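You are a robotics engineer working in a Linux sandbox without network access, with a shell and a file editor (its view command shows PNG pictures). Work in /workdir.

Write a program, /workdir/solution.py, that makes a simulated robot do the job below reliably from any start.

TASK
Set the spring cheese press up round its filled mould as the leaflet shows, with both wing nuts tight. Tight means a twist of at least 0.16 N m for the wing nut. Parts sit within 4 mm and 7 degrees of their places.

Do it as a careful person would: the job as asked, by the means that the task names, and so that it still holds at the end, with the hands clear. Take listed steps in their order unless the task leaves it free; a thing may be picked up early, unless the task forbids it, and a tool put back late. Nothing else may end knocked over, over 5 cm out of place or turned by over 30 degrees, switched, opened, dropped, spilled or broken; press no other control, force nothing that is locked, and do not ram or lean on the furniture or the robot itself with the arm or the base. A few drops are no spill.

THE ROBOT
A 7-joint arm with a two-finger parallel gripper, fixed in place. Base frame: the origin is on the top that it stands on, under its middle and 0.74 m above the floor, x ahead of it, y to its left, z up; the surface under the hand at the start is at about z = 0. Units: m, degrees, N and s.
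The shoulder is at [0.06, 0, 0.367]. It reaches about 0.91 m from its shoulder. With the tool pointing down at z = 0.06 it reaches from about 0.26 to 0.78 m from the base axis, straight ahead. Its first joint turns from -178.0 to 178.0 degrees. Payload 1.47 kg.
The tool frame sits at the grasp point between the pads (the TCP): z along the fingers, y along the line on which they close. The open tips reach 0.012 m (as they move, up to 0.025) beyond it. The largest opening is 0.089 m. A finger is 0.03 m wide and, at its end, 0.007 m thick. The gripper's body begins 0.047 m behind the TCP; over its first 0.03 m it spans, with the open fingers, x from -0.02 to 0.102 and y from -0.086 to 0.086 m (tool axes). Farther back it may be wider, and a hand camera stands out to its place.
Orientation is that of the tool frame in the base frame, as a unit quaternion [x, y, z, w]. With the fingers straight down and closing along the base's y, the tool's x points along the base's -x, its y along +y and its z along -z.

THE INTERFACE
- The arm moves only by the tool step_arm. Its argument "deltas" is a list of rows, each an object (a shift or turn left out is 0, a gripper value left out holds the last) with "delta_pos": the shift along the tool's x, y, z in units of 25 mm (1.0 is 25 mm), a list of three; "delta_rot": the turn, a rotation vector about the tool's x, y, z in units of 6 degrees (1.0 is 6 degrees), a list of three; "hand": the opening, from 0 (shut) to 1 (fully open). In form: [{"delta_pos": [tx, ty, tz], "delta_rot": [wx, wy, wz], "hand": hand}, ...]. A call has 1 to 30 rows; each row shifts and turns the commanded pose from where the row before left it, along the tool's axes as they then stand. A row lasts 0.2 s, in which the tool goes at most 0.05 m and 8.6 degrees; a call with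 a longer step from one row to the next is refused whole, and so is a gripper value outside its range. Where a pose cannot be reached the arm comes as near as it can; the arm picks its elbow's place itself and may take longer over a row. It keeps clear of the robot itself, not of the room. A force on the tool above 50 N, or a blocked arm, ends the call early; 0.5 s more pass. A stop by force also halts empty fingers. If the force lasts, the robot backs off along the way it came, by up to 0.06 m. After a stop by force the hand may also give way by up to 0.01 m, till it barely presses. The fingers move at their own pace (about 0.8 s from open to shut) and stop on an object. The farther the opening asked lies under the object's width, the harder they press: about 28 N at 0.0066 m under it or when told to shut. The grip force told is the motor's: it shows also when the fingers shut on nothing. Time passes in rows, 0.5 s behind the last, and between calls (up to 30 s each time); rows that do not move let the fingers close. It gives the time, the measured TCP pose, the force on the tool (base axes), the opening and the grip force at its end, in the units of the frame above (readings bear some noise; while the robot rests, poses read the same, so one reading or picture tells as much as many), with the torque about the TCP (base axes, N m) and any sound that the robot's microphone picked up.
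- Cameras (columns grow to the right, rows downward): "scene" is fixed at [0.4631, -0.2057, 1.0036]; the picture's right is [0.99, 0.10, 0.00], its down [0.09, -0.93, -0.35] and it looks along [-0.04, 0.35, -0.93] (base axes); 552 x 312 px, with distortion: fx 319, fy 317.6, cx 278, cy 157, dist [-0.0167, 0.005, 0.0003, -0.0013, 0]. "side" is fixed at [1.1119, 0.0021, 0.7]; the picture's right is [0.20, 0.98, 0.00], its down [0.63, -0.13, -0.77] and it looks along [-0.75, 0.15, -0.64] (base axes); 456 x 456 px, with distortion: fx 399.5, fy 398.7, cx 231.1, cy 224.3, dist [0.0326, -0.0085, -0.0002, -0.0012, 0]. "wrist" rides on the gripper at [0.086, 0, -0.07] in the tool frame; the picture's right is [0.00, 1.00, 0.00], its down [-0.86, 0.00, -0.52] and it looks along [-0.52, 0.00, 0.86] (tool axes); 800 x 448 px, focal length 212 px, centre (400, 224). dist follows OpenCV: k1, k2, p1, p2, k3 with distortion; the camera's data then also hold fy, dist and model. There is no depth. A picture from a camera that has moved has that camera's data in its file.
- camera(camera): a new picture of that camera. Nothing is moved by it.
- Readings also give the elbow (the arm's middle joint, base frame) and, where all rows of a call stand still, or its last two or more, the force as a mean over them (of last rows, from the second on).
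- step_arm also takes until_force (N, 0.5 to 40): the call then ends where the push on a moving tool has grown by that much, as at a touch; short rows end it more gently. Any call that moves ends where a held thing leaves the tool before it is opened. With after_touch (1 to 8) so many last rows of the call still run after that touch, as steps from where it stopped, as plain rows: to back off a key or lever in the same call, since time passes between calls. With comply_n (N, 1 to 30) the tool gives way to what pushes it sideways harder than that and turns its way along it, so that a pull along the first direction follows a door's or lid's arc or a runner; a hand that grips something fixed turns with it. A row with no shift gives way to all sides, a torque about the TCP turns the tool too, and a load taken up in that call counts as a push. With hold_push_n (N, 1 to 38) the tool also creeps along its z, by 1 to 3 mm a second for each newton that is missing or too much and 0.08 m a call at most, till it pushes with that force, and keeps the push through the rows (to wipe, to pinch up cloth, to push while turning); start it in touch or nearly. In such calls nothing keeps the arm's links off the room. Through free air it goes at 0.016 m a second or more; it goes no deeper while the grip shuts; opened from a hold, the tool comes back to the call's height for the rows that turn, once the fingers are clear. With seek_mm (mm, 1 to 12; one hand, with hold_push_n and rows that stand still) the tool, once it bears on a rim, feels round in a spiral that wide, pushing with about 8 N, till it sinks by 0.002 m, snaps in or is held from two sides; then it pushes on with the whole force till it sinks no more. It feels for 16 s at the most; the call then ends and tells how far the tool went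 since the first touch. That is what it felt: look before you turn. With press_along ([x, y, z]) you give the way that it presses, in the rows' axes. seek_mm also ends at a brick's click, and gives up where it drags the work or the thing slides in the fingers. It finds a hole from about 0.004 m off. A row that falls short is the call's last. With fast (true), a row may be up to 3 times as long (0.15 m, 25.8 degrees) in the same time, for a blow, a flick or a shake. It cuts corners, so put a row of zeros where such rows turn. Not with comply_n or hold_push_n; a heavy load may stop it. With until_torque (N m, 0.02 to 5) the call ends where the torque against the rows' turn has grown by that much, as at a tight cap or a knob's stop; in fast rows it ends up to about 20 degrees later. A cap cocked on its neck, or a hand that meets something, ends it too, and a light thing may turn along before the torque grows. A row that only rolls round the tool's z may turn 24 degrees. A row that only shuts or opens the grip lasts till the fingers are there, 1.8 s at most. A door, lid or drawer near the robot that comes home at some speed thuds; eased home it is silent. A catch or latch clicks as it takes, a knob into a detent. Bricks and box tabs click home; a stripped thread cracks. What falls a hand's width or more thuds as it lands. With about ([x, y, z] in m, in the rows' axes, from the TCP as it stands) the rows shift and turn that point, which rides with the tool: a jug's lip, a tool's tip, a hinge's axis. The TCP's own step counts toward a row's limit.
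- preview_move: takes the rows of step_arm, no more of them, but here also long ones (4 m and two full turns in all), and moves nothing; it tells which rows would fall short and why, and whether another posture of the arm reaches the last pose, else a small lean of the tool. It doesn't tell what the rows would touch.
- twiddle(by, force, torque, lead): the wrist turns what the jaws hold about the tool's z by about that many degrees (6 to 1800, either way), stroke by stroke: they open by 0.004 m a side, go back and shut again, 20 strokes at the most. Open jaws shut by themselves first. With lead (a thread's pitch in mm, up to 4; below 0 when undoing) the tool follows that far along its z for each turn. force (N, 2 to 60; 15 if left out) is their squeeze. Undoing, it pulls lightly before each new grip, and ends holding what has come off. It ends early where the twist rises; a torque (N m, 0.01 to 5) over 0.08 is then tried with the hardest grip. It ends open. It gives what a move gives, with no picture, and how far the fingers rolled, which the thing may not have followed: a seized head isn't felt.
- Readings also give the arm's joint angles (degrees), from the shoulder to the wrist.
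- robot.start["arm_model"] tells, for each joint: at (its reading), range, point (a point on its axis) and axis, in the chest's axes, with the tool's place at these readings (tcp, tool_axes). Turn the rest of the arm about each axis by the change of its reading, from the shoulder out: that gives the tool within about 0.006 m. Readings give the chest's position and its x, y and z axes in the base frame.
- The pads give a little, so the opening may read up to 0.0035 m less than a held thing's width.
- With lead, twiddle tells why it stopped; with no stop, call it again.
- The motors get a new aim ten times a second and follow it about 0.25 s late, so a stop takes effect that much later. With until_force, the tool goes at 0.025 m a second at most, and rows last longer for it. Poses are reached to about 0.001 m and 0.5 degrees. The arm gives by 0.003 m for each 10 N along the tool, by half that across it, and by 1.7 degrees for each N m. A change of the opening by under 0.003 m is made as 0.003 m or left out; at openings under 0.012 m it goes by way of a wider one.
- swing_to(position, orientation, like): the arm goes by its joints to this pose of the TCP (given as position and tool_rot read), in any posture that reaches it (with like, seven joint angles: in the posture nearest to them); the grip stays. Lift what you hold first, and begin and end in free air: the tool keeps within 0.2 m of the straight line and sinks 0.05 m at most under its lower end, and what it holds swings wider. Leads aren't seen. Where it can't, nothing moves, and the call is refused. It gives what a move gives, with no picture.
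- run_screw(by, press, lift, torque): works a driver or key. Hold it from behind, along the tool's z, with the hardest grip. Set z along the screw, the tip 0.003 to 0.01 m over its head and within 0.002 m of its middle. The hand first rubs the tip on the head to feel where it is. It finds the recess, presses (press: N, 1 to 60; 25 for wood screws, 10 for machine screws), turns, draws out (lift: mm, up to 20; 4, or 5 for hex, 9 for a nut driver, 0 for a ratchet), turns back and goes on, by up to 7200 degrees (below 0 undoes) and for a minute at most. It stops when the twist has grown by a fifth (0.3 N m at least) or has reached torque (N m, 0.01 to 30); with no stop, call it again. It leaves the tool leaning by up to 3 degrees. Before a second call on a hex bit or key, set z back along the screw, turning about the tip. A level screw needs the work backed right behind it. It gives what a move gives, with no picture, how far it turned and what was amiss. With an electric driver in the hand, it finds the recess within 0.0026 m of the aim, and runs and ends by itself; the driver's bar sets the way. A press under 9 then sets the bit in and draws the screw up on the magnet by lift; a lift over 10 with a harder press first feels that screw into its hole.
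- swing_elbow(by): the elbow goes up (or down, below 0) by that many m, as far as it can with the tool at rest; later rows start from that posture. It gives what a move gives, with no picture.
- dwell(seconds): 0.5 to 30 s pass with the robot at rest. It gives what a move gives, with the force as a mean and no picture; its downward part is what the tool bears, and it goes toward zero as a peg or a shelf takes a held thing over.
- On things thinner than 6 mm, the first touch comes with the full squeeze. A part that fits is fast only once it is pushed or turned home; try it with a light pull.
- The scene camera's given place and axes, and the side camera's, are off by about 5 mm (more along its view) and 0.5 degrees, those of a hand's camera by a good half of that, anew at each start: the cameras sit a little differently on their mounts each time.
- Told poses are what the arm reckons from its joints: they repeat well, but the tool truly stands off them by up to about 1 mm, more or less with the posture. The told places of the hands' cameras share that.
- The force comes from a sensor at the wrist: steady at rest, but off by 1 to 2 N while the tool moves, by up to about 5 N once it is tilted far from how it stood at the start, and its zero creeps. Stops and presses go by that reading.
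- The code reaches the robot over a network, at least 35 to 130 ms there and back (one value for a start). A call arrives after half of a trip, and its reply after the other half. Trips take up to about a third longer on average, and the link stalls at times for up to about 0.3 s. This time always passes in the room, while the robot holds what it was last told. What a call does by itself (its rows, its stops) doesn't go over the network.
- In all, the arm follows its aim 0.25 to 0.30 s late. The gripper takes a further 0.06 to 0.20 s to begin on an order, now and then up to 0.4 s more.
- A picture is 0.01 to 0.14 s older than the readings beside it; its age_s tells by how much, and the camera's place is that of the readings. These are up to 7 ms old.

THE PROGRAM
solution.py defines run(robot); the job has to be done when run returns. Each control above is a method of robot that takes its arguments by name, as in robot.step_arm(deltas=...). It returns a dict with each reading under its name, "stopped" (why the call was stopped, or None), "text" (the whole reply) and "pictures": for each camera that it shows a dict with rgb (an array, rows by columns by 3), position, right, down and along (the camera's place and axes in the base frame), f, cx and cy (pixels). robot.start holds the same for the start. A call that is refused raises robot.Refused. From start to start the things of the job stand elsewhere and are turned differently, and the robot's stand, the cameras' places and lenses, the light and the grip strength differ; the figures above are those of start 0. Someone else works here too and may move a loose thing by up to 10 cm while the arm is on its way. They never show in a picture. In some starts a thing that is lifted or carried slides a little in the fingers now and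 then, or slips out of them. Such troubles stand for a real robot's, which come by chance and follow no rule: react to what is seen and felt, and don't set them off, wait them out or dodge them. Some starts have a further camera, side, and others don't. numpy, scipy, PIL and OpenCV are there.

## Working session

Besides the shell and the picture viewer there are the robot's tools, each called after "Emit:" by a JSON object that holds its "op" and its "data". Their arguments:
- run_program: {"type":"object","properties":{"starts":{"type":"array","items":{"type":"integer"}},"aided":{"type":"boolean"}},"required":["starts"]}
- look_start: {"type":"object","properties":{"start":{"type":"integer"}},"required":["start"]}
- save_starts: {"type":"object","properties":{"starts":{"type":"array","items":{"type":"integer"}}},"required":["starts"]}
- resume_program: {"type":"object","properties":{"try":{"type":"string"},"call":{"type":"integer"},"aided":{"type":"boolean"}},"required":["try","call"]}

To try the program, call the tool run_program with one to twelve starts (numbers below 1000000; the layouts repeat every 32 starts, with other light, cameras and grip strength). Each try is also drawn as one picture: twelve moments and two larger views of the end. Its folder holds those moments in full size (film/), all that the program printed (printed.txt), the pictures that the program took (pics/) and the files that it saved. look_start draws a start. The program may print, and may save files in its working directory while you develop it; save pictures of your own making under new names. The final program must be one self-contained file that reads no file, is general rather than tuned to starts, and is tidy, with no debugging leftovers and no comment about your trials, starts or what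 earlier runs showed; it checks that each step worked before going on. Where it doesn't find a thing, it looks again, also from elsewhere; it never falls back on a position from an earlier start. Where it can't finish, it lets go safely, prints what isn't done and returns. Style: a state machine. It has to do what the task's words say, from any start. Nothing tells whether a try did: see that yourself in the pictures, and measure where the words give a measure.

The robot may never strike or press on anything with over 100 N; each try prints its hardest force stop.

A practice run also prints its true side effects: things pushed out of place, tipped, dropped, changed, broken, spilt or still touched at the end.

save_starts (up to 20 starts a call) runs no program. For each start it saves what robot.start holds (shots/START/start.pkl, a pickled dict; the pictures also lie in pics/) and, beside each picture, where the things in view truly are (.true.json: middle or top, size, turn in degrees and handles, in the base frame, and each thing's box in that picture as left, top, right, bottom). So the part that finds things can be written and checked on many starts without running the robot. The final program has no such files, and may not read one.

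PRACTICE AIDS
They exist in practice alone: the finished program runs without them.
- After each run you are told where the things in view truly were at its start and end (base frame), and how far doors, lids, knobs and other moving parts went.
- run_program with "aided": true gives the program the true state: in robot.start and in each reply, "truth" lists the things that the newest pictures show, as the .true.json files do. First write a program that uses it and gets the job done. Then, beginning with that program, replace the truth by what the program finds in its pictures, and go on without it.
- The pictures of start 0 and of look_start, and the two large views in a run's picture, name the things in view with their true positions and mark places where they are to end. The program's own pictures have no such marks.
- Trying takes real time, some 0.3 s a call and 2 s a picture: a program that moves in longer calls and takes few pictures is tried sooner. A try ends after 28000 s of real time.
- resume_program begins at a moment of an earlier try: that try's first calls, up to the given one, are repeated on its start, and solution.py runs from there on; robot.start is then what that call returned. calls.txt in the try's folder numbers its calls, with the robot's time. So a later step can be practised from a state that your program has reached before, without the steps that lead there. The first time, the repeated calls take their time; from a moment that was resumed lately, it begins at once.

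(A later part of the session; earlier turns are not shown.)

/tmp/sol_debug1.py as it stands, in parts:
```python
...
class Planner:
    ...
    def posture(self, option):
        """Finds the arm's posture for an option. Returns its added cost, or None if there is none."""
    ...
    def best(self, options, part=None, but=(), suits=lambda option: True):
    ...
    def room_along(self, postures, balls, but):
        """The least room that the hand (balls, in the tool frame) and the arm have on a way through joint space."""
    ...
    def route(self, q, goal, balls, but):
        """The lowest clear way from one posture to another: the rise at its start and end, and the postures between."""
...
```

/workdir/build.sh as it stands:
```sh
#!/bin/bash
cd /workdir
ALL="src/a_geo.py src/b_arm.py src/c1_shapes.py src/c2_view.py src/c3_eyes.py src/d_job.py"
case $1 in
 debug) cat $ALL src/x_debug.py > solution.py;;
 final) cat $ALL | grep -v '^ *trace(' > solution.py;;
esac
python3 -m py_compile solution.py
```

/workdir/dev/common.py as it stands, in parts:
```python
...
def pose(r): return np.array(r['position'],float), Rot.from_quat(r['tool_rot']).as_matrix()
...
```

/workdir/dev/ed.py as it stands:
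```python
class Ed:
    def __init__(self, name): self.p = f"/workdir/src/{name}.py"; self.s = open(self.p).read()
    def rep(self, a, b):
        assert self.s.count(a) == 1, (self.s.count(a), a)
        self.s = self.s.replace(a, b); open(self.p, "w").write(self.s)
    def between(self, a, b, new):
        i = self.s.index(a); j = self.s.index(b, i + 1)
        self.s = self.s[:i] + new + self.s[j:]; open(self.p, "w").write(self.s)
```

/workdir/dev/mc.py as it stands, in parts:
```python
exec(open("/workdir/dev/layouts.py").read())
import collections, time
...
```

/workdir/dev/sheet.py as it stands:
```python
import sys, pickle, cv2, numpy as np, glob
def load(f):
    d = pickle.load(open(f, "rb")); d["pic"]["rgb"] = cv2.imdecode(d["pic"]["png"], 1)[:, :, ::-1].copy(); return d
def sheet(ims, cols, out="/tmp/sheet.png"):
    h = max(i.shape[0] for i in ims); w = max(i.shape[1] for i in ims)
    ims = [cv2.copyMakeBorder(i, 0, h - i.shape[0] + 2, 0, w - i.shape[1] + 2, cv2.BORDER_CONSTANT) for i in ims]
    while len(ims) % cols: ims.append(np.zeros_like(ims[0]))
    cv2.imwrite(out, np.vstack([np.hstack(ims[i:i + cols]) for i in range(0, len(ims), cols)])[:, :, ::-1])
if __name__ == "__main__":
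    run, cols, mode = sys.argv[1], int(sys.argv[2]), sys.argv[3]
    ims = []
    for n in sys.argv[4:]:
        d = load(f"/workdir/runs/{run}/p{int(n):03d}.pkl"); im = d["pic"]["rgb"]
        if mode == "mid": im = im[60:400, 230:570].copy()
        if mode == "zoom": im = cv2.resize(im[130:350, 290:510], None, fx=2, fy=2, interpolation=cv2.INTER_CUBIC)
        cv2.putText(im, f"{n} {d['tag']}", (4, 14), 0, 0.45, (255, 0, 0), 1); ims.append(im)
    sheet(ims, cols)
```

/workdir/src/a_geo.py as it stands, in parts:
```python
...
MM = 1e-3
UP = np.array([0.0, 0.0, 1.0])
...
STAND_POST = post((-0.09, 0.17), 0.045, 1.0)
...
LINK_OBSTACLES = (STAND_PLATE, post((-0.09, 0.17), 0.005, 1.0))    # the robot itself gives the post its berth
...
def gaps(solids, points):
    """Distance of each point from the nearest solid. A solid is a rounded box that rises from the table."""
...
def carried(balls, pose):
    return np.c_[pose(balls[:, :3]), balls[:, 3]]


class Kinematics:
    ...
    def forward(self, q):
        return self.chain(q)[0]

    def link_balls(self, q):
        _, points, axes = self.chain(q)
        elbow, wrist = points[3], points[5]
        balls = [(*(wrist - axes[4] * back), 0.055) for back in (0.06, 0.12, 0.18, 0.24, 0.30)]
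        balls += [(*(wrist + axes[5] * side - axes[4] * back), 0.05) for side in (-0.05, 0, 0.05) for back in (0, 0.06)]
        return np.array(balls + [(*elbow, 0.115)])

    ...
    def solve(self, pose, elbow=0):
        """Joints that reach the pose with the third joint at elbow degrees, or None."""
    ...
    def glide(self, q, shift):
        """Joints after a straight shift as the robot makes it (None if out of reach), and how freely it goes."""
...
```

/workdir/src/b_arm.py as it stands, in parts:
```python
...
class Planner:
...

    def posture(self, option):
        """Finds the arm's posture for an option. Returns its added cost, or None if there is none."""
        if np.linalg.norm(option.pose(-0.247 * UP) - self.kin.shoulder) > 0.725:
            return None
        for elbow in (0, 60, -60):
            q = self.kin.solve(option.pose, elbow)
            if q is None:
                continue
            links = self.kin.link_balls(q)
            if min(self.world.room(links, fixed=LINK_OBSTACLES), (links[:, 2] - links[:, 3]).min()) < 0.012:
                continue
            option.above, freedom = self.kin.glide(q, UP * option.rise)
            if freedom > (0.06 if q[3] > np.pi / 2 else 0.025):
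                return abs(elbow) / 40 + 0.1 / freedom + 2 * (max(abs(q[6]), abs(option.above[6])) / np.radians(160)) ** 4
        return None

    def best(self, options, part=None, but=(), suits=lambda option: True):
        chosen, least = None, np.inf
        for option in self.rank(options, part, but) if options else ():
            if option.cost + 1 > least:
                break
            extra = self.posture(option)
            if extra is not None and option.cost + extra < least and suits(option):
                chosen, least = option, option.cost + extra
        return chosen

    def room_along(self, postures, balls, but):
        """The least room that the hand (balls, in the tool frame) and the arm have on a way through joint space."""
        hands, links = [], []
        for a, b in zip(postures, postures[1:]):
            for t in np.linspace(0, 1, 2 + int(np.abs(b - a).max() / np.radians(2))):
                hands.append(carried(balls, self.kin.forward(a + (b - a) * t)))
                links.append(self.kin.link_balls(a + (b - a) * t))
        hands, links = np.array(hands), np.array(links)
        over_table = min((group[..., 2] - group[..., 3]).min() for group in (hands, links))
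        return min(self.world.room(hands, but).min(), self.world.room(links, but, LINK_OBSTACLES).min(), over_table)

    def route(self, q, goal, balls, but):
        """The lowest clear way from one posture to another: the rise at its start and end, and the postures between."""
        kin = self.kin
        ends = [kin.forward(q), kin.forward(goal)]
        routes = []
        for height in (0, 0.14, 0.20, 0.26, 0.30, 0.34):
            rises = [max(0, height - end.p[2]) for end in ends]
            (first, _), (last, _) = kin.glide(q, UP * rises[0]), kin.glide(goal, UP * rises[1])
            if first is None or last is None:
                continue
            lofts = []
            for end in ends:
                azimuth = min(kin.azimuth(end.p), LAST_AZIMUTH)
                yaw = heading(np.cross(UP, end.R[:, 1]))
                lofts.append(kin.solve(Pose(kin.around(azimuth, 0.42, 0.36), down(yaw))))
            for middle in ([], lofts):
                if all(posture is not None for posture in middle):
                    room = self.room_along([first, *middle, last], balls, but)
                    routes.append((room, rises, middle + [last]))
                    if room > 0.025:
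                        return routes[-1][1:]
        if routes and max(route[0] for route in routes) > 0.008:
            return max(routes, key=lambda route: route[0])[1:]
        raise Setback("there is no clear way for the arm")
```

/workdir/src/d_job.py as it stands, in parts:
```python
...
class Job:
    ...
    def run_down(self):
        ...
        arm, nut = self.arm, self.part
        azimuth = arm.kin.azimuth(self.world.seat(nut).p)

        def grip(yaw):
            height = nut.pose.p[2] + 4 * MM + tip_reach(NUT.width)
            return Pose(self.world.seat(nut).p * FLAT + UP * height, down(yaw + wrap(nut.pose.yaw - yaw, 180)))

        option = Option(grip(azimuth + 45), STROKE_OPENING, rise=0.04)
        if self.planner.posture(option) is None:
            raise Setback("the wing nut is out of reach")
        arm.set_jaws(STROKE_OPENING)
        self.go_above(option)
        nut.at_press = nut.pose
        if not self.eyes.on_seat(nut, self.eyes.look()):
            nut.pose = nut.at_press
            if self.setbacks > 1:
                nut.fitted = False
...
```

```bash
cd /workdir && sed -n 520,538p runs/020_start9/log.txt | cut -c1-260; grep -n "blocked" runs/020_start9/calls.txt | head; head -c 600 runs/020_start9/calls.txt; grep -rhn "blocked" runs/0*/log.txt | cut -c1-260 | head -20; python3 dev/sheet.py 020_start9 2 full 64 66
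```

```text
STATE align wing nut
  PIC 64 
  HAND wing nut q 0.45 err [0.8 0.5 0.7] yaw 0.4 lean 0/0
  FIT base q 0.48 err [-1.2 -0.7 -0.2] yaw -0.3 lean 0/0
  483.9 follow p [ 0.2694 -0.0402  0.235 ] e [ 0.9 -0.2  0.1] [-0.1 -0.2 -0.3] F [ 0.  -0.1  0.3] T [ 0.   -0.01 -0.02] w 0.016 [-10 -52   0 172   0  59 -61]   [('until_force', 8)]
  PIC 65 
  HAND wing nut q 0.47 err [0.8 0.6 0.4] yaw 0.4 lean 0/0
  FIT base q 0.49 err [-0.8 -0.9 -0.2] yaw -0.3 lean 0/0
  485.1 follow p [ 0.2691 -0.0399  0.2238] e [ 0.4  0.2 -0.3] [-0.2 -0.1 -0.3] F [ 0.2 -0.2  0.3] T [ 0.04  0.03 -0.01] w 0.016 [-10 -50   0 174   0  57 -61]   [('until_force', 8)]
STATE enter wing nut
  485.8 follow p [ 0.2692 -0.0402  0.2231] e [ 0.5 -0.1 -0. ] [-0.2 -0.2 -0.3] F [ 0.1 -0.2  0.4] T [ 0.02  0.02 -0.01] w 0.016 [-10 -50   0 174   0  56 -61]   
  487.8 follow p [ 0.2701 -0.0401  0.22  ] e [0. 0. 0.] [0. 0. 0.] F [-0.1  0.   1.1] T [ 0.    0.06 -0.01] w 0.016 [-10 -49   0 174   0  55 -61] stopped in row 7: the force on the tool changed by as much as was aske  [('until_force', 7)]
LOWER 0 0 [ 0.2706 -0.0404  0.1929] [-0.1  0.   1.1]
  488.6 follow p [ 0.269  -0.0406  0.224 ] e [-1.1 -0.5  0. ] [0. 0. 0.] F [0.2 0.  0. ] T [-0.01  0.03 -0.02] w 0.016 [-10 -50   0 174   0  57 -61]   
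  489.4 follow p [ 0.2688 -0.0398  0.2229] e [-0.8 -0.7 -0.2] [ 0.2 -0.  -0. ] F [0.1 0.1 0.7] T [-0.01  0.01 -0.02] w 0.016 [-10 -50  -1 174   0  56 -62]   
  491.9 follow p [ 0.2701 -0.039   0.2157] e [0.5 0.1 1.6] [ 0.2  0.1 -0. ] F [2.4 1.6 2.7] T [ 0.08 -0.05 -0.01] w 0.016 [-10 -48  -1 174   0  54 -61]   [('until_force', 7)]
LOWER 1.3 0.0 [ 0.2705 -0.0391  0.1886] [2.4 1.6 2.7]
STATE start_thread wing nut
  493.7 follow p [ 0.2701 -0.0395  0.2153] e [0. 0. 0.] [0. 0. 0.] F [ 0.8 -0.9  1. ] T [ 0.05  0.   -0.02] w 0.016 [-19 -49  10 174  10  55 -18] stopped in row 7: the arm was blocked (arm near the robot's body); the  [('hold_push_n', 4)]
1 0.8 s step_arm
2 1.7 s step_arm
3 1.8 s camera
4 3.2 s swing_to
5 3.3 s camera
6 5.3 s swing_to
7 6.5 s swing_to
8 6.5 s camera
9 7.9 s swing_to
10 9.9 s swing_to
11 10.0 s camera
12 27.3 s step_arm
13 27.4 s camera
14 32.4 s swing_to
15 32.4 s camera
16 34.4 s swing_to
17 34.5 s camera
18 36.6 s swing_to
19 36.7 s camera
20 38.9 s swing_to
21 38.9 s camera
22 41.7 s swing_to
23 41.7 s camera
24 65.9 s step_arm
25 67.9 s swing_to
26 67.9 s camera
27 71.4 s step_arm
28 71.4 s camera
29 73.3 s step_arm
30 74.5 s step_arm
31 75.4 s step_arm
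32 76.2 s step_arm
33 77.9 s step_arm
34 79.3 s swing_538:  493.7 follow p [ 0.2701 -0.0395  0.2153] e [0. 0. 0.] [0. 0. 0.] F [ 0.8 -0.9  1. ] T [ 0.05  0.   -0.02] w 0.016 [-19 -49  10 174  10  55 -18] stopped in row 7: the arm was blocked (arm near the robot's body); the  [('hold_push_n', 4)]
```

View /workdir/runs/020_start9/film.png

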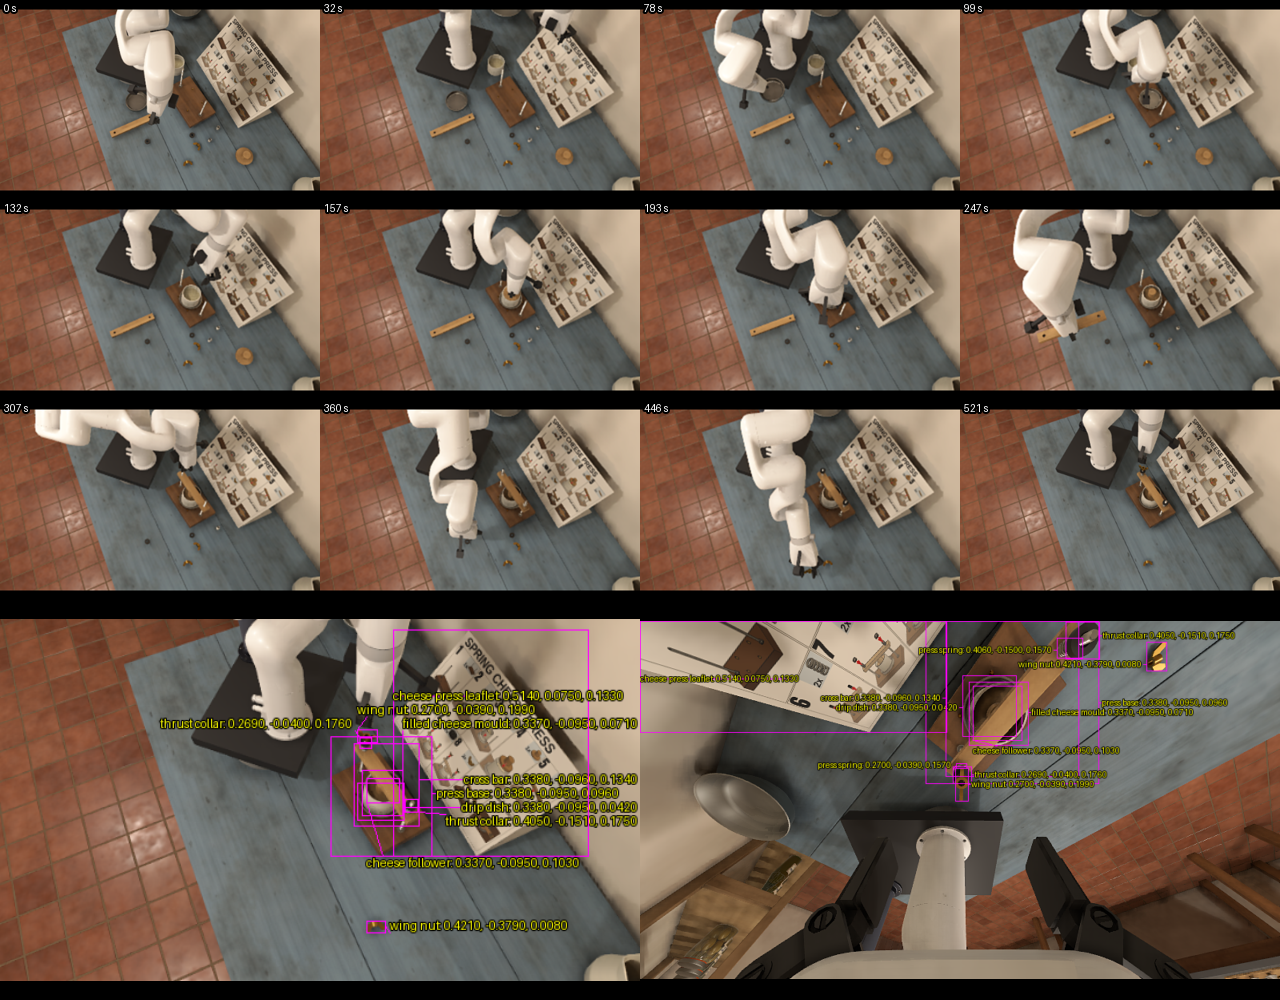

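```bash
cd /workdir && python3 - <<'E'
import sys; sys.path.insert(0,'/workdir/dev')
from ed import Ed
a=Ed('a_geo')
a.rep("[(*elbow, 0.115)]","[(*elbow, 0.085)]")
b=Ed('b_arm')
b.between("    def posture(self, option):","    def best(self",'''    def posture(self, option):
        """Finds the arm's posture for an option. Returns its added cost, which is infinite if there is none."""
        least = np.inf
        for elbow in (0, 60, -60) if np.linalg.norm(option.pose(-0.247 * UP) - self.kin.shoulder) < 0.725 else ():
            q = self.kin.solve(option.pose, elbow) if least > 2.5 else None
            if q is None:
                continue
            above, freedom = self.kin.glide(q, UP * option.rise)
            if freedom < (0.06 if q[3] > np.pi / 2 else 0.025):
                continue
            links = np.array([self.kin.link_balls(q), self.kin.link_balls(above)])
            room = min(self.world.room(links, fixed=LINK_OBSTACLES).min(), (links[..., 2] - links[..., 3]).min())
            berth = (gaps([STAND_POST], links[:, -1, :3]) - links[:, -1, 3]).min()
            cost = abs(elbow) / 40 + 0.1 / freedom + 2 * (max(abs(q[6]), abs(above[6])) / np.radians(160)) ** 4 + max(0, 4 - berth / 0.01)
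            if room > 0.012 and berth > 0 and cost < least:
                option.above, least = above, cost
        return least

''')
b.rep('''            if extra is not None and option.cost + extra < least and suits(option):''','''            if option.cost + extra < least and suits(option):''')
b.between("    def room_along(self","    def route(self",'''    def room_along(self, postures, balls, but):
        """The least room that the hand (balls, in the tool frame) and the arm have on a way through joint space.

        The start does not count for as long as the room grows."""
        hands, links = [], []
        for a, b in zip(postures, postures[1:]):
            for t in np.linspace(0, 1, 2 + int(np.abs(b - a).max() / np.radians(2))):
                hands.append(carried(balls, self.kin.forward(a + (b - a) * t)))
                links.append(self.kin.link_balls(a + (b - a) * t))
        hands, links = np.array(hands), np.array(links)
        over_table = [(group[..., 2] - group[..., 3]).min(-1) for group in (hands, links)]
        rooms = np.min([self.world.room(hands, but), self.world.room(links, but, LINK_OBSTACLES), *over_table], 0)
        return rooms[np.argmax(np.diff(rooms, append=-np.inf) <= 0):].min()

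''')
d=Ed('d_job')
d.rep("if self.planner.posture(option) is None:","if self.planner.posture(option) == np.inf:")
E
./build.sh debug; cat dev/mc.py
```

```text
exec(open("/workdir/dev/layouts.py").read())
import collections, time
rng = np.random.default_rng(1); res = collections.Counter(); t0 = time.time()
for s in range(32):
    st, w, T = layout(s); kin = Kinematics(st); pl = Planner(kin, w)
    for i, part in enumerate(w.steps):
        if part.pose is None: continue
        home = part.pose
        for k in range(6 if i < 4 else 2):
            for _ in range(50):
                part.pose = Pose(home.p + level(rng.uniform(0, 360)) * rng.uniform(0.05, 0.09), spin(rng.uniform(-15, 15)) @ home.R)
                pts = part.pose(part.hull()); pts = np.c_[pts, np.zeros(len(pts))]
                if w.room(pts, [part], fixed=(STAND_PLATE, ARM_FOOT)) > 0.01: break
            ok = pl.best(pl.grasps(part), part) is not None
            res[part.kind.name, ok] += 1
            if not ok: print(s, part.kind.name, part.pose.p.round(3), "r", round(apart(part.pose.p, kin.shoulder), 3), "room", round(w.room(pts, [part], fixed=[(9,9,0,0,0,0,0)]), 3), "plate", round(gaps([STAND_PLATE], pts[:, :3]).min(), 3), "options", len(pl.rank(pl.grasps(part), part)))
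        part.pose = w.seat(part); part.fitted = True
print(sorted(res.items()), time.time() - t0)
```

```bash
cd /workdir && python3 - <<'E'
import sys; sys.path.insert(0,'/workdir/dev')
from ed import Ed
b=Ed('b_arm')
b.between("    def room_along(self","    def route(self",'''    def room_along(self, postures, balls, but):
        """The least room that the hand (balls, in the tool frame) and the arm have on a way through joint space."""
        hands, links = [], []
        for a, b in zip(postures, postures[1:]):
            for t in np.linspace(0, 1, 2 + int(np.abs(b - a).max() / np.radians(2))):
                hands.append(carried(balls, self.kin.forward(a + (b - a) * t)))
                links.append(self.kin.link_balls(a + (b - a) * t))
        hands, links = np.array(hands), np.array(links)
        over_table = min((group[..., 2] - group[..., 3]).min() for group in (hands, links))
        return min(self.world.room(hands, but).min(), self.world.room(links, but, LINK_OBSTACLES).min(), over_table)

''')
b.rep("for route in routes) > 0.008:","for route in routes) > max(1, 8 - 3 * self.variety) * MM:")
b.rep("# after setbacks, costs are blurred so that other options get a turn","# after setbacks, costs are blurred and narrower ways are taken, so that other options get a turn")
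E
./build.sh debug
```

```text
(no output)
```

Emit:
{"op": "run_program", "data": {"starts": [9,13,14,15,16,17,18,19,20,22,23,24], "aided": true}}

```text
start 9: the program did not end by itself; ended at 9 s after 11 calls; force stops 0; side effects: none; picture: runs/021_start9/film.png
truly, at the start (base frame, m): press base middle [0.338, -0.095, 0.096], turned -39.0 degrees; drip dish middle [0.094, -0.185, 0.01], turned -47.0 degrees; filled cheese mould middle [0.209, 0.064, 0.036], turned -156.0 degrees; cheese follower middle [0.648, -0.26, 0.022], turned 130.0 degrees; cross bar middle [0.125, -0.306, 0.009], turned -134.0 degrees; press spring middle [0.484, -0.247, 0.014], turned -160.0 degrees; thrust collar middle [0.218, -0.352, 0.005], turned -166.0 degrees; press spring middle [0.503, -0.177, 0.014], turned -17.0 degrees; thrust collar middle [0.401, -0.251, 0.005], turned 79.0 degrees; wing nut middle [0.421, -0.379, 0.008], turned 30.0 degrees; wing nut middle [0.438, -0.29, 0.008], turned -33.0 degrees
truly, at the end (base frame, m): press base middle [0.338, -0.095, 0.096], turned -39.0 degrees; drip dish middle [0.094, -0.185, 0.01], turned -47.0 degrees; filled cheese mould middle [0.209, 0.064, 0.036], turned -156.0 degrees; cheese follower middle [0.648, -0.26, 0.022], turned 130.0 degrees; cross bar middle [0.125, -0.306, 0.009], turned -134.0 degrees; press spring middle [0.484, -0.247, 0.014], turned -160.0 degrees; thrust collar middle [0.218, -0.352, 0.005], turned -166.0 degrees; press spring middle [0.503, -0.177, 0.014], turned -17.0 degrees; thrust collar middle [0.401, -0.251, 0.005], turned 79.0 degrees; wing nut middle [0.421, -0.379, 0.008], turned 30.0 degrees; wing nut middle [0.438, -0.29, 0.008], turned -33.0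 degrees; cheese press leaflet middle [0.514, 0.075, 0.133], turned -45.0 degrees

start 13: the program ran to its end; ended at 813 s after 453 calls; force stops 0; side effects: none; picture: runs/021_start13/film.png
truly, at the start (base frame, m): press base middle [0.444, 0.173, 0.096], turned -96.0 degrees; drip dish middle [0.205, -0.024, 0.01], turned -10.0 degrees; filled cheese mould middle [0.215, 0.218, 0.036], turned 1.0 degrees; cheese follower middle [0.762, 0.18, 0.022], turned -133.0 degrees; cross bar middle [0.344, -0.104, 0.009], turned 89.0 degrees; press spring middle [0.688, -0.045, 0.014], turned -83.0 degrees; thrust collar middle [0.709, 0.047, 0.005], turned -88.0 degrees; press spring middle [0.654, 0.163, 0.014], turned 97.0 degrees; thrust collar middle [0.514, 0.014, 0.005], turned -94.0 degrees; wing nut middle [0.575, 0.049, 0.008], turned 24.0 degrees; wing nut middle [0.531, -0.044, 0.008], turned -59.0 degrees; cheese press leaflet middle [0.351, 0.418, 0.133], turned 1.0 degrees
truly, at the end (base frame, m): press base middle [0.441, 0.173, 0.096], turned -97.0 degrees; drip dish middle [0.44, 0.172, 0.042], turned 75.0 degrees; filled cheese mould middle [0.441, 0.173, 0.071], turned -5.0 degrees; cheese follower middle [0.442, 0.173, 0.103], turned 160.0 degrees; cross bar middle [0.441, 0.173, 0.134], turned -97.0 degrees; press spring middle [0.451, 0.26, 0.157], turned -127.0 degrees; thrust collar middle [0.451, 0.26, 0.175], turned -113.0 degrees; press spring middle [0.432, 0.085, 0.157], turned 75.0 degrees; thrust collar middle [0.431, 0.085, 0.175], turned -41.0 degrees; wing nut middle [0.431, 0.085, 0.191], turned -180.0 degrees; wing nut middle [0.451, 0.26, 0.191], turned -179.0 degrees; cheese press leaflet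 middle [0.351, 0.418, 0.133], turned 1.0 degrees
pick: the spring is not where it was
The press is set up, and both wing nuts are tight.

start 14: the program ran to its end; ended at 902 s after 518 calls; force stops 0; side effects: none; picture: runs/021_start14/film.png
truly, at the start (base frame, m): press base middle [0.33, 0.292, 0.096], turned 5.0 degrees; drip dish middle [0.094, 0.277, 0.01], turned -5.0 degrees; filled cheese mould middle [0.05, 0.397, 0.036], turned 91.0 degrees; cheese follower middle [0.532, 0.389, 0.022], turned -169.0 degrees; cross bar middle [0.338, 0.166, 0.009], turned 178.0 degrees; press spring middle [0.332, 0.417, 0.014], turned 33.0 degrees; thrust collar middle [0.279, 0.084, 0.005], turned -151.0 degrees; press spring middle [0.448, 0.406, 0.014], turned -165.0 degrees; thrust collar middle [0.574, 0.107, 0.005], turned -165.0 degrees; wing nut middle [0.69, 0.189, 0.008], turned -112.0 degrees; wing nut middle [0.521, 0.208, 0.008], turned 57.0 degrees; cheese press leaflet middle [0.355, 0.569, 0.133], turned 0.0 degrees
truly, at the end (base frame, m): press base middle [0.331, 0.291, 0.096], turned 5.0 degrees; drip dish middle [0.331, 0.29, 0.042], turned -90.0 degrees; filled cheese mould middle [0.331, 0.291, 0.071], turned 9.0 degrees; cheese follower middle [0.331, 0.292, 0.103], turned -105.0 degrees; cross bar middle [0.331, 0.291, 0.134], turned -175.0 degrees; press spring middle [0.418, 0.299, 0.157], turned 117.0 degrees; thrust collar middle [0.244, 0.283, 0.175], turned -70.0 degrees; press spring middle [0.243, 0.283, 0.157], turned -153.0 degrees; thrust collar middle [0.419, 0.298, 0.175], turned -70.0 degrees; wing nut middle [0.418, 0.298, 0.191], turned -63.0 degrees; wing nut middle [0.243, 0.283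, 0.191], turned -72.0 degrees; cheese press leaflet middle [0.355, 0.569, 0.133], turned 0.0 degrees
pick: the cross bar has slipped
pick: the spring is not where it was
carry: the arm was stopped on its way
The press is set up, and both wing nuts are tight.

start 15: the program ran to its end; ended at 951 s after 522 calls; force stops 0; side effects: none; picture: runs/021_start15/film.png
truly, at the start (base frame, m): press base middle [0.422, 0.352, 0.096], turned 0.0 degrees; drip dish middle [0.179, 0.167, 0.01], turned -14.0 degrees; filled cheese mould middle [0.214, 0.351, 0.036], turned 61.0 degrees; cheese follower middle [0.606, 0.239, 0.022], turned 78.0 degrees; cross bar middle [0.343, 0.142, 0.009], turned -99.0 degrees; press spring middle [0.586, 0.058, 0.014], turned 101.0 degrees; thrust collar middle [0.449, 0.211, 0.005], turned -72.0 degrees; press spring middle [0.483, 0.109, 0.014], turned 95.0 degrees; thrust collar middle [0.606, 0.131, 0.005], turned 170.0 degrees; wing nut middle [0.501, 0.155, 0.008], turned 164.0 degrees; wing nut middle [0.704, 0.171, 0.008], turned -44.0 degrees; cheese press leaflet middle [0.435, 0.557, 0.133], turned -4.0 degrees
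truly, at the end (base frame, m): press base middle [0.422, 0.35, 0.096], turned -1.0 degrees; drip dish middle [0.422, 0.35, 0.042], turned -99.0 degrees; filled cheese mould middle [0.422, 0.351, 0.071], turned -118.0 degrees; cheese follower middle [0.422, 0.351, 0.103], turned 126.0 degrees; cross bar middle [0.422, 0.35, 0.134], turned 179.0 degrees; press spring middle [0.51, 0.348, 0.157], turned -162.0 degrees; thrust collar middle [0.334, 0.351, 0.176], turned -13.0 degrees; press spring middle [0.334, 0.352, 0.157], turned 112.0 degrees; thrust collar middle [0.51, 0.348, 0.175], turned -103.0 degrees; wing nut middle [0.334, 0.351, 0.191], turned -76.0 degrees; wing nut middle [0.51, 0.348, 0.191], turned 95.0 degrees; cheese press leaflet middle [0.435, 0.558, 0.133], turned -4.0 degrees
pick: the hand did not get there
carry: the arm was stopped on its way
pick: the follower is not where it was
The press is set up, and both wing nuts are tight.

start 16: the program ran to its end; ended at 767 s after 451 calls; force stops 0; side effects: none; picture: runs/021_start16/film.png
truly, at the start (base frame, m): press base middle [0.3, 0.23, 0.096], turned 0.0 degrees; drip dish middle [0.233, 0.032, 0.01], turned 88.0 degrees; filled cheese mould middle [0.059, 0.32, 0.036], turned 36.0 degrees; cheese follower middle [0.69, 0.184, 0.022], turned 10.0 degrees; cross bar middle [0.48, 0.22, 0.009], turned 98.0 degrees; press spring middle [0.416, -0.001, 0.014], turned -65.0 degrees; thrust collar middle [0.508, 0.038, 0.005], turned -106.0 degrees; press spring middle [0.319, -0.014, 0.014], turned 82.0 degrees; thrust collar middle [0.592, 0.326, 0.005], turned 160.0 degrees; wing nut middle [0.254, 0.36, 0.008], turned -48.0 degrees; wing nut middle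 [0.611, 0.055, 0.008], turned -102.0 degrees
truly, at the end (base frame, m): press base middle [0.3, 0.229, 0.096], turned 0.0 degrees; drip dish middle [0.299, 0.228, 0.042], turned -169.0 degrees; filled cheese mould middle [0.3, 0.228, 0.071], turned 96.0 degrees; cheese follower middle [0.299, 0.229, 0.103], turned 39.0 degrees; cross bar middle [0.301, 0.23, 0.134], turned 0.0 degrees; press spring middle [0.388, 0.228, 0.157], turned 20.0 degrees; thrust collar middle [0.388, 0.229, 0.175], turned -18.0 degrees; press spring middle [0.212, 0.229, 0.157], turned 172.0 degrees; thrust collar middle [0.212, 0.229, 0.176], turned -140.0 degrees; wing nut middle [0.212, 0.229, 0.191], turned -81.0 degrees; wing nut middle [0.388, 0.229, 0.191], turned -79.0 degrees; cheese press leaflet middle [0.338, 0.514, 0.133], turned 3.0 degrees
The press is set up, and both wing nuts are tight.

start 17: the program ran to its end; ended at 771 s after 471 calls; force stops 0; side effects: none; picture: runs/021_start17/film.png
truly, at the start (base frame, m): press base middle [0.519, 0.301, 0.096], turned -4.0 degrees; drip dish middle [0.254, 0.17, 0.01], turned -35.0 degrees; filled cheese mould middle [0.192, 0.364, 0.036], turned -80.0 degrees; cheese follower middle [0.758, 0.301, 0.022], turned -167.0 degrees; cross bar middle [0.456, 0.148, 0.009], turned -2.0 degrees; press spring middle [0.637, 0.135, 0.014], turned 25.0 degrees; thrust collar middle [0.707, 0.201, 0.005], turned 108.0 degrees; press spring middle [0.859, 0.22, 0.014], turned -111.0 degrees; thrust collar middle [0.685, 0.113, 0.005], turned -103.0 degrees; wing nut middle [0.589, 0.058, 0.008], turned -58.0 degrees; wing nut middle [0.457, 0.045, 0.008], turned -169.0 degrees; cheese press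 leaflet middle [0.542, 0.522, 0.133], turned -1.0 degrees
truly, at the end (base frame, m): press base middle [0.52, 0.301, 0.096], turned -4.0 degrees; drip dish middle [0.52, 0.3, 0.042], turned -69.0 degrees; filled cheese mould middle [0.519, 0.301, 0.071], turned -114.0 degrees; cheese follower middle [0.52, 0.301, 0.103], turned -112.0 degrees; cross bar middle [0.52, 0.301, 0.134], turned -4.0 degrees; press spring middle [0.432, 0.308, 0.157], turned 108.0 degrees; thrust collar middle [0.432, 0.308, 0.175], turned 178.0 degrees; press spring middle [0.607, 0.293, 0.157], turned -40.0 degrees; thrust collar middle [0.607, 0.294, 0.176], turned -31.0 degrees; wing nut middle [0.607, 0.294, 0.191], turned -84.0 degrees; wing nut middle [0.432, 0.307, 0.191], turned -85.0 degrees; cheese press leaflet middle [0.542, 0.522, 0.133], turned -1.0 degrees
The press is set up, and both wing nuts are tight.

start 18: the program ran to its end; ended at 830 s after 499 calls; force stops 0; side effects: none; picture: runs/021_start18/film.png
truly, at the start (base frame, m): press base middle [0.45, 0.13, 0.096], turned 0.0 degrees; drip dish middle [0.228, 0.049, 0.01], turned 9.0 degrees; filled cheese mould middle [0.153, 0.295, 0.036], turned -34.0 degrees; cheese follower middle [0.74, 0.155, 0.022], turned -27.0 degrees; cross bar middle [0.401, -0.099, 0.009], turned 66.0 degrees; press spring middle [0.598, 0.158, 0.014], turned 145.0 degrees; thrust collar middle [0.493, 0.0, 0.005], turned -127.0 degrees; press spring middle [0.616, 0.11, 0.014], turned -47.0 degrees; thrust collar middle [0.625, 0.23, 0.005], turned -76.0 degrees; wing nut middle [0.771, 0.03, 0.008], turned -59.0 degrees; wing nut middle [0.55, -0.078, 0.008], turned -138.0 degrees; cheese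 press leaflet middle [0.461, 0.372, 0.133], turned 0.0 degrees; tin whey basin middle [-0.09, 0.423, 0.031], turned -90.0 degrees
truly, at the end (base frame, m): press base middle [0.448, 0.133, 0.096], turned -1.0 degrees; drip dish middle [0.448, 0.135, 0.042], turned 55.0 degrees; filled cheese mould middle [0.448, 0.134, 0.071], turned -140.0 degrees; cheese follower middle [0.449, 0.135, 0.103], turned 18.0 degrees; cross bar middle [0.447, 0.134, 0.134], turned -1.0 degrees; press spring middle [0.36, 0.134, 0.157], turned -114.0 degrees; thrust collar middle [0.36, 0.135, 0.175], turned -36.0 degrees; press spring middle [0.536, 0.132, 0.157], turned 109.0 degrees; thrust collar middle [0.536, 0.132, 0.176], turned -92.0 degrees; wing nut middle [0.536, 0.132, 0.191], turned -82.0 degrees; wing nut middle [0.36, 0.135, 0.191], turned 98.0 degrees; cheese press leaflet middle [0.461, 0.372, 0.133], turned 0.0 degrees
The press is set up, and both wing nuts are tight.

start 19: the program ran to its end; ended at 526 s after 361 calls; force stops 0; side effects: none; picture: runs/021_start19/film.png
truly, at the start (base frame, m): press base middle [0.262, 0.43, 0.096], turned 65.0 degrees; drip dish middle [0.203, 0.155, 0.01], turned 51.0 degrees; filled cheese mould middle [0.074, 0.32, 0.036], turned -8.0 degrees; cheese follower middle [0.409, 0.699, 0.022], turned -29.0 degrees; cross bar middle [0.437, 0.197, 0.009], turned -38.0 degrees; press spring middle [0.631, 0.337, 0.014], turned 92.0 degrees; thrust collar middle [0.639, 0.39, 0.005], turned 91.0 degrees; press spring middle [0.336, 0.59, 0.014], turned -76.0 degrees; thrust collar middle [0.461, 0.301, 0.005], turned -167.0 degrees; wing nut middle [0.557, 0.603, 0.008], turned 146.0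 degrees; wing nut middle [0.506, 0.241, 0.008], turned -83.0 degrees
truly, at the end (base frame, m): press base middle [0.261, 0.43, 0.096], turned 64.0 degrees; drip dish middle [0.26, 0.429, 0.042], turned -9.0 degrees; filled cheese mould middle [0.262, 0.43, 0.071], turned -126.0 degrees; cheese follower middle [0.262, 0.43, 0.103], turned 66.0 degrees; cross bar middle [0.261, 0.429, 0.134], turned 64.0 degrees; press spring middle [0.299, 0.509, 0.157], turned 172.0 degrees; thrust collar middle [0.223, 0.35, 0.175], turned 49.0 degrees; press spring middle [0.223, 0.35, 0.157], turned -117.0 degrees; thrust collar middle [0.3, 0.509, 0.176], turned -10.0 degrees; wing nut middle [0.223, 0.35, 0.198], turned -123.0 degrees; wing nut middle [0.299, 0.509, 0.198], turned -145.0 degrees; cheese press leaflet middle [0.121, 0.643, 0.133], turned 45.0 degrees
run_down: there is no clear way for the arm
survey: there is no clear way for the arm
survey: there is no clear way for the arm
survey: there is no clear way for the arm
survey: there is no clear way for the arm
survey: there is no clear way for the arm
survey: there is no clear way for the arm
survey: there is no clear way for the arm
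Not done: wing nut not tight, wing nut not tight

start 20: the program did not end by itself; ended at 42 s after 24 calls; force stops 0; side effects: none; picture: runs/021_start20/film.png
truly, at the start (base frame, m): press base middle [0.427, -0.039, 0.096], turned -45.0 degrees; drip dish middle [0.2, 0.126, 0.01], turned -42.0 degrees; filled cheese mould middle [0.314, 0.185, 0.036], turned -145.0 degrees; cheese follower middle [0.716, -0.145, 0.022], turned -44.0 degrees; cross bar middle [0.193, -0.159, 0.009], turned 25.0 degrees; press spring middle [0.618, -0.025, 0.014], turned -21.0 degrees; thrust collar middle [0.532, -0.254, 0.005], turned 65.0 degrees; press spring middle [0.553, 0.059, 0.014], turned 45.0 degrees; thrust collar middle [0.577, -0.12, 0.005], turned -146.0 degrees; wing nut middle [0.439, -0.274, 0.008], turned 81.0 degrees; wing nut middle [0.262, -0.259, 0.008], turned 127.0 degrees; cheese press leaflet middle [0.589, 0.205, 0.133], turned -46.0 degrees
truly, at the end (base frame, m): press base middle [0.427, -0.039, 0.096], turned -45.0 degrees; drip dish middle [0.2, 0.126, 0.01], turned -42.0 degrees; filled cheese mould middle [0.314, 0.185, 0.036], turned -145.0 degrees; cheese follower middle [0.716, -0.145, 0.022], turned -44.0 degrees; cross bar middle [0.193, -0.159, 0.009], turned 25.0 degrees; press spring middle [0.618, -0.025, 0.014], turned -21.0 degrees; thrust collar middle [0.532, -0.254, 0.005], turned 65.0 degrees; press spring middle [0.553, 0.059, 0.014], turned 45.0 degrees; thrust collar middle [0.577, -0.12, 0.005], turned -146.0 degrees; wing nut middle [0.439, -0.274, 0.008], turned 81.0 degrees; wing nut middle [0.262, -0.259, 0.008], turned 127.0 degrees; cheese press leaflet middle [0.589,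 0.205, 0.133], turned -46.0 degrees

start 22: the program ran to its end; ended at 849 s after 486 calls; force stops 0; side effects: none; picture: runs/021_start22/film.png
truly, at the start (base frame, m): press base middle [0.32, -0.413, 0.096], turned -84.0 degrees; drip dish middle [0.156, -0.196, 0.01], turned -70.0 degrees; filled cheese mould middle [0.367, -0.157, 0.036], turned 21.0 degrees; cheese follower middle [0.162, -0.585, 0.022], turned -138.0 degrees; cross bar middle [0.167, -0.393, 0.009], turned -95.0 degrees; press spring middle [0.044, -0.386, 0.014], turned -130.0 degrees; thrust collar middle [0.3, -0.589, 0.005], turned -169.0 degrees; press spring middle [0.059, -0.433, 0.014], turned -176.0 degrees; thrust collar middle [0.255, -0.642, 0.005], turned 119.0 degrees; wing nut middle [0.353, -0.65, 0.008], turned -145.0 degrees; wing nut middle [0.294, -0.719, 0.008], turned 85.0 degrees; cheese press leaflet middle [0.574, -0.371, 0.133], turned -90.0 degrees
truly, at the end (base frame, m): press base middle [0.32, -0.412, 0.096], turned -84.0 degrees; drip dish middle [0.321, -0.413, 0.042], turned -4.0 degrees; filled cheese mould middle [0.32, -0.412, 0.071], turned -93.0 degrees; cheese follower middle [0.32, -0.412, 0.103], turned -132.0 degrees; cross bar middle [0.32, -0.413, 0.134], turned -84.0 degrees; press spring middle [0.312, -0.325, 0.157], turned -32.0 degrees; thrust collar middle [0.329, -0.5, 0.175], turned -105.0 degrees; press spring middle [0.33, -0.5, 0.157], turned -82.0 degrees; thrust collar middle [0.311, -0.325, 0.175], turned -160.0 degrees; wing nut middle [0.311, -0.325, 0.191], turned -166.0 degrees; wing nut middle [0.329, -0.5, 0.191], turned -163.0 degrees; cheese press leaflet middle [0.574, -0.371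, 0.133], turned -90.0 degrees
pick: the wing nut has slipped
The press is set up, and both wing nuts are tight.

start 23: the program ran to its end; ended at 786 s after 460 calls; force stops 0; side effects: none; picture: runs/021_start23/film.png
truly, at the start (base frame, m): press base middle [0.544, 0.245, 0.096], turned 5.0 degrees; drip dish middle [0.337, 0.11, 0.01], turned -23.0 degrees; filled cheese mould middle [0.268, 0.315, 0.036], turned 132.0 degrees; cheese follower middle [0.755, 0.253, 0.022], turned 113.0 degrees; cross bar middle [0.533, 0.105, 0.009], turned 2.0 degrees; press spring middle [0.756, 0.093, 0.014], turned -98.0 degrees; thrust collar middle [0.57, 0.365, 0.005], turned -82.0 degrees; press spring middle [0.693, 0.121, 0.014], turned -76.0 degrees; thrust collar middle [0.695, 0.06, 0.005], turned -71.0 degrees; wing nut middle [0.584, 0.003, 0.008], turned -163.0 degrees; wing nut middle [0.511, 0.019, 0.008], turned -65.0 degrees
truly, at the end (base frame, m): press base middle [0.544, 0.245, 0.096], turned 5.0 degrees; drip dish middle [0.544, 0.246, 0.042], turned 27.0 degrees; filled cheese mould middle [0.543, 0.245, 0.071], turned 137.0 degrees; cheese follower middle [0.542, 0.245, 0.103], turned 73.0 degrees; cross bar middle [0.544, 0.246, 0.134], turned 5.0 degrees; press spring middle [0.455, 0.237, 0.157], turned -4.0 degrees; thrust collar middle [0.631, 0.252, 0.175], turned -122.0 degrees; press spring middle [0.631, 0.252, 0.157], turned 4.0 degrees; thrust collar middle [0.455, 0.238, 0.175], turned 29.0 degrees; wing nut middle [0.456, 0.238, 0.191], turned 107.0 degrees; wing nut middle [0.631, 0.253, 0.191], turned -76.0 degrees; cheese press leaflet middle [0.56, 0.505, 0.133], turned -3.0 degrees
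The press is set up, and both wing nuts are tight.

start 24: the program ran to its end; ended at 818 s after 495 calls; force stops 0; side effects: none; picture: runs/021_start24/film.png
truly, at the start (base frame, m): press base middle [0.429, 0.197, 0.096], turned -5.0 degrees; drip dish middle [0.192, 0.121, 0.01], turned 26.0 degrees; filled cheese mould middle [0.131, 0.303, 0.036], turned 90.0 degrees; cheese follower middle [0.637, 0.076, 0.022], turned -177.0 degrees; cross bar middle [0.42, -0.023, 0.009], turned 18.0 degrees; press spring middle [0.719, 0.086, 0.014], turned -93.0 degrees; thrust collar middle [0.701, 0.288, 0.005], turned 94.0 degrees; press spring middle [0.799, -0.002, 0.014], turned 99.0 degrees; thrust collar middle [0.451, 0.311, 0.005], turned 78.0 degrees; wing nut middle [0.773, 0.15, 0.008], turned -179.0 degrees; wing nut middle [0.728, -0.032, 0.008], turned 90.0 degrees
truly, at the end (base frame, m): press base middle [0.429, 0.197, 0.096], turned -4.0 degrees; drip dish middle [0.429, 0.197, 0.042], turned -26.0 degrees; filled cheese mould middle [0.429, 0.198, 0.071], turned 99.0 degrees; cheese follower middle [0.429, 0.199, 0.103], turned -121.0 degrees; cross bar middle [0.43, 0.198, 0.134], turned -4.0 degrees; press spring middle [0.517, 0.192, 0.157], turned -27.0 degrees; thrust collar middle [0.517, 0.192, 0.175], turned 151.0 degrees; press spring middle [0.341, 0.204, 0.157], turned -171.0 degrees; thrust collar middle [0.341, 0.204, 0.175], turned 118.0 degrees; wing nut middle [0.342, 0.204, 0.191], turned 93.0 degrees; wing nut middle [0.517, 0.191, 0.191], turned -89.0 degrees; cheese press leaflet middle [0.55, 0.454, 0.133], turned 1.0 degrees
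pick: the mould is not where it was
The press is set up, and both wing nuts are tight.
```

```bash
cd /workdir; python3 dev/summ.py 021
```

```text
021_start13 probes - | maxF (np.float64(6.8), '456.0 start_thread wing nut') | torques ['0.27', '0.29']
     11.2 look_round None: leaflet err [5.6 2.4 0. ] yaw 0.3 lean 0/0
     224.6 pick spring: FIT spring q 0.00 err [13.8 98.   0. ] yaw 0.0 lean 0/0
     224.6 pick spring: SETBACK the spring is not where it was
021_start14 probes spr3 win2 | maxF (np.float64(6.9), '615.4 start_thread wing nut') | torques ['0.25', '0.24']
     190.3 pick cross bar: SETBACK the cross bar has slipped
     305.9 pick spring: FIT spring q 0.01 err [ 74.9 -26.1  -6.5] yaw 7.3 lean 90/0
     305.9 pick spring: SETBACK the spring is not where it was
     361.0 carry spring: SETBACK the arm was stopped on its way
021_start15 probes spr3 | maxF (np.float64(6.7), '645.8 enter wing nut') | torques ['0.29', '0.26']
     74.8 pick drip dish: SETBACK the hand did not get there
     168.1 carry mould: SETBACK the arm was stopped on its way
     182.6 survey mould: leaflet err [-2.8  6.   0.1] yaw -0.3 lean 0/0
     259.1 pick follower: FIT follower q 0.01 err [-42.1 -38.   -0. ] yaw 0.0 lean 0/0
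     259.1 pick follower: SETBACK the follower is not where it was
021_start16 probes win2 win2 | maxF (np.float64(7.6), '494.9 start_thread wing nut') | torques ['0.25', '0.24']
021_start17 probes spr3 | maxF (np.float64(5.1), '112.5 carry mould') | torques ['0.25', '0.25']
     10.4 look_round None: leaflet err [ 8.6  2.1 -0. ] yaw -0.6 lean 0/0
     228.0 align spring: HAND spring q 0.23 err [ 0.5 -0.5 -0.5] yaw 0.0 lean 1/0
     229.6 align spring: HAND spring q 0.24 err [ 0.1 -0.2 -0.7] yaw 0.0 lean 1/1
021_start18 probes cro3 spr9 spr3 col3 win5 | maxF (np.float64(6.2), '687.0 run_down wing nut') | torques ['0.25', '0.26']
     8.3 look_round None: leaflet err [7.1 0.9 0. ] yaw -1.9 lean 0/0
     322.1 check_fit spring: FIT spring q 0.50 err [-0.5  3.2  0.4] yaw 0.0 lean 5/0
     676.1 run_down wing nut: FIT base q 0.59 err [ 0.4  3.1 -0.1] yaw 0.1 lean 0/0
021_start19 probes spr3 win2 | maxF (np.float64(18.2), '496.9 start_thread wing nut') | torques []
     100.8 check_fit drip dish: FIT drip dish q 0.76 err [2.8 1.1 0.2] yaw 0.0 lean 0/0
     427.8 relocate wing nut
     500.9 run_down wing nut: SETBACK there is no clear way for the arm
     504.5 survey wing nut: SETBACK there is no clear way for the arm
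     507.6 survey wing nut: SETBACK there is no clear way for the arm
     510.6 survey wing nut: SETBACK there is no clear way for the arm
     513.7 survey wing nut: SETBACK there is no clear way for the arm
     516.8 survey wing nut: SETBACK there is no clear way for the arm
     519.8 survey wing nut: SETBACK there is no clear way for the arm
     522.9 survey wing nut: SETBACK there is no clear way for the arm
021_start20 probes - | maxF (np.float64(1.2), '38.0 survey None') | torques []
     12.3 look_round None: leaflet err [ 6.2 -3.8  0.1] yaw -0.3 lean 0/0
021_start22 probes spr3 | maxF (np.float64(7.0), '814.5 run_down wing nut') | torques ['0.27', '0.24']
     457.2 pick wing nut: SETBACK the wing nut has slipped
021_start23 probes - | maxF (np.float64(6.3), '518.0 run_down wing nut') | torques ['0.24', '0.25']
     11.4 look_round None: leaflet err [6.9 2.6 0. ] yaw 0.0 lean 0/0
021_start24 probes win3 | maxF (np.float64(6.4), '542.2 run_down wing nut') | torques ['0.26', '0.26']
     8.1 look_round None: leaflet err [ 6.4  1.1 -0.1] yaw -0.5 lean 0/0
     109.0 pick mould: FIT mould q 0.01 err [ 19.2 -81.8  -0. ] yaw 0.0 lean 0/0
     109.0 pick mould: SETBACK the mould is not where it was
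     124.7 survey mould: spring err [ 1.2 -2.6 -6.5] yaw -56.3 lean 90/0
     385.0 relocate wing nut
021_start9 probes - | maxF (np.float64(0.4), '5.7 look_round None') | torques []
```

```bash
cd /workdir && for s in 9 20; do ls runs/021_start$s; cat runs/021_start$s/printed.txt; tail -n 8 runs/021_start$s/log.txt | cut -c1-200; done; free -m; ulimit -a | head -20; cat /sys/fs/cgroup/memory.max /sys/fs/cgroup/memory.peak /sys/fs/cgroup/memory.events 2>/dev/null; dmesg 2>/dev/null | tail
```

```text
calls.txt
film
film.png
log.txt
p001.pkl
p002.pkl
p003.pkl
p004.pkl
pics
printed.txt
solution.py
  CANDIDATES base [0.38, 0.0, 0.06, 0.05, 0.01]
  CANDIDATES leaflet [0.23, 0.07, 0.06, 0.08, 0.04]
  CANDIDATES cross bar [0.79, 0.04, 0.0, 0.15, 0.13]
  CANDIDATES follower [0.56, 0.02, 0.0, 0.0, 0.01]
  CANDIDATES drip dish [0.15, 0.46, 0.13, 0.06, 0.1]
  CANDIDATES mould [0.62, 0.12, 0.04, 0.02, 0.06]
  CANDIDATES wing nut [0.51, 0.51, 0.09, 0.06, 0.07, 0.07]
  CANDIDATES collar [0.74, 0.65, 0.09, 0.06, 0.06, 0.07]
calls.txt
film
film.png
log.txt
p001.pkl
p002.pkl
p003.pkl
p004.pkl
p005.pkl
p006.pkl
p007.pkl
p008.pkl
p009.pkl
p010.pkl
pics
printed.txt
solution.py
  CANDIDATES leaflet [0.42, 0.07, 0.05, 0.04, 0.05]
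  CANDIDATES cross bar [0.67, 0.09, 0.0, 0.0, 0.04]
  CANDIDATES follower [0.48, 0.07, 0.0, 0.04, 0.0]
  CANDIDATES drip dish [0.13, 0.38, 0.14, 0.0, 0.03]
  CANDIDATES mould [0.55, 0.1, 0.0, 0.03, 0.03]
  CANDIDATES wing nut [0.54, 0.42, 0.08, 0.05, 0.06, 0.05]
  CANDIDATES collar [0.62, 0.58, 0.13, 0.11, 0.08, 0.05]
  CANDIDATES spring [0.36, 0.27, 0.05, 0.01, 0.02, 0.02]
               total        used        free      shared  buff/cache   available
Mem:            3984         330        3573          13         307        3654
Swap:              0           0           0
real-time non-blocking time  (microseconds, -R) unlimited
core file size              (blocks, -c) 0
data seg size               (kbytes, -d) unlimited
scheduling priority                 (-e) 0
file size                   (blocks, -f) unlimited
pending signals                     (-i) 15873
max locked memory           (kbytes, -l) 8192
max memory size             (kbytes, -m) unlimited
open files                          (-n) 20000
pipe size                (512 bytes, -p) 8
POSIX message queues         (bytes, -q) 819200
real-time priority                  (-r) 0
stack size                  (kbytes, -s) 8192
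cpu time                   (seconds, -t) unlimited
max user processes                  (-u) 15873
virtual memory              (kbytes, -v) unlimited
file locks                          (-x) unlimited
```

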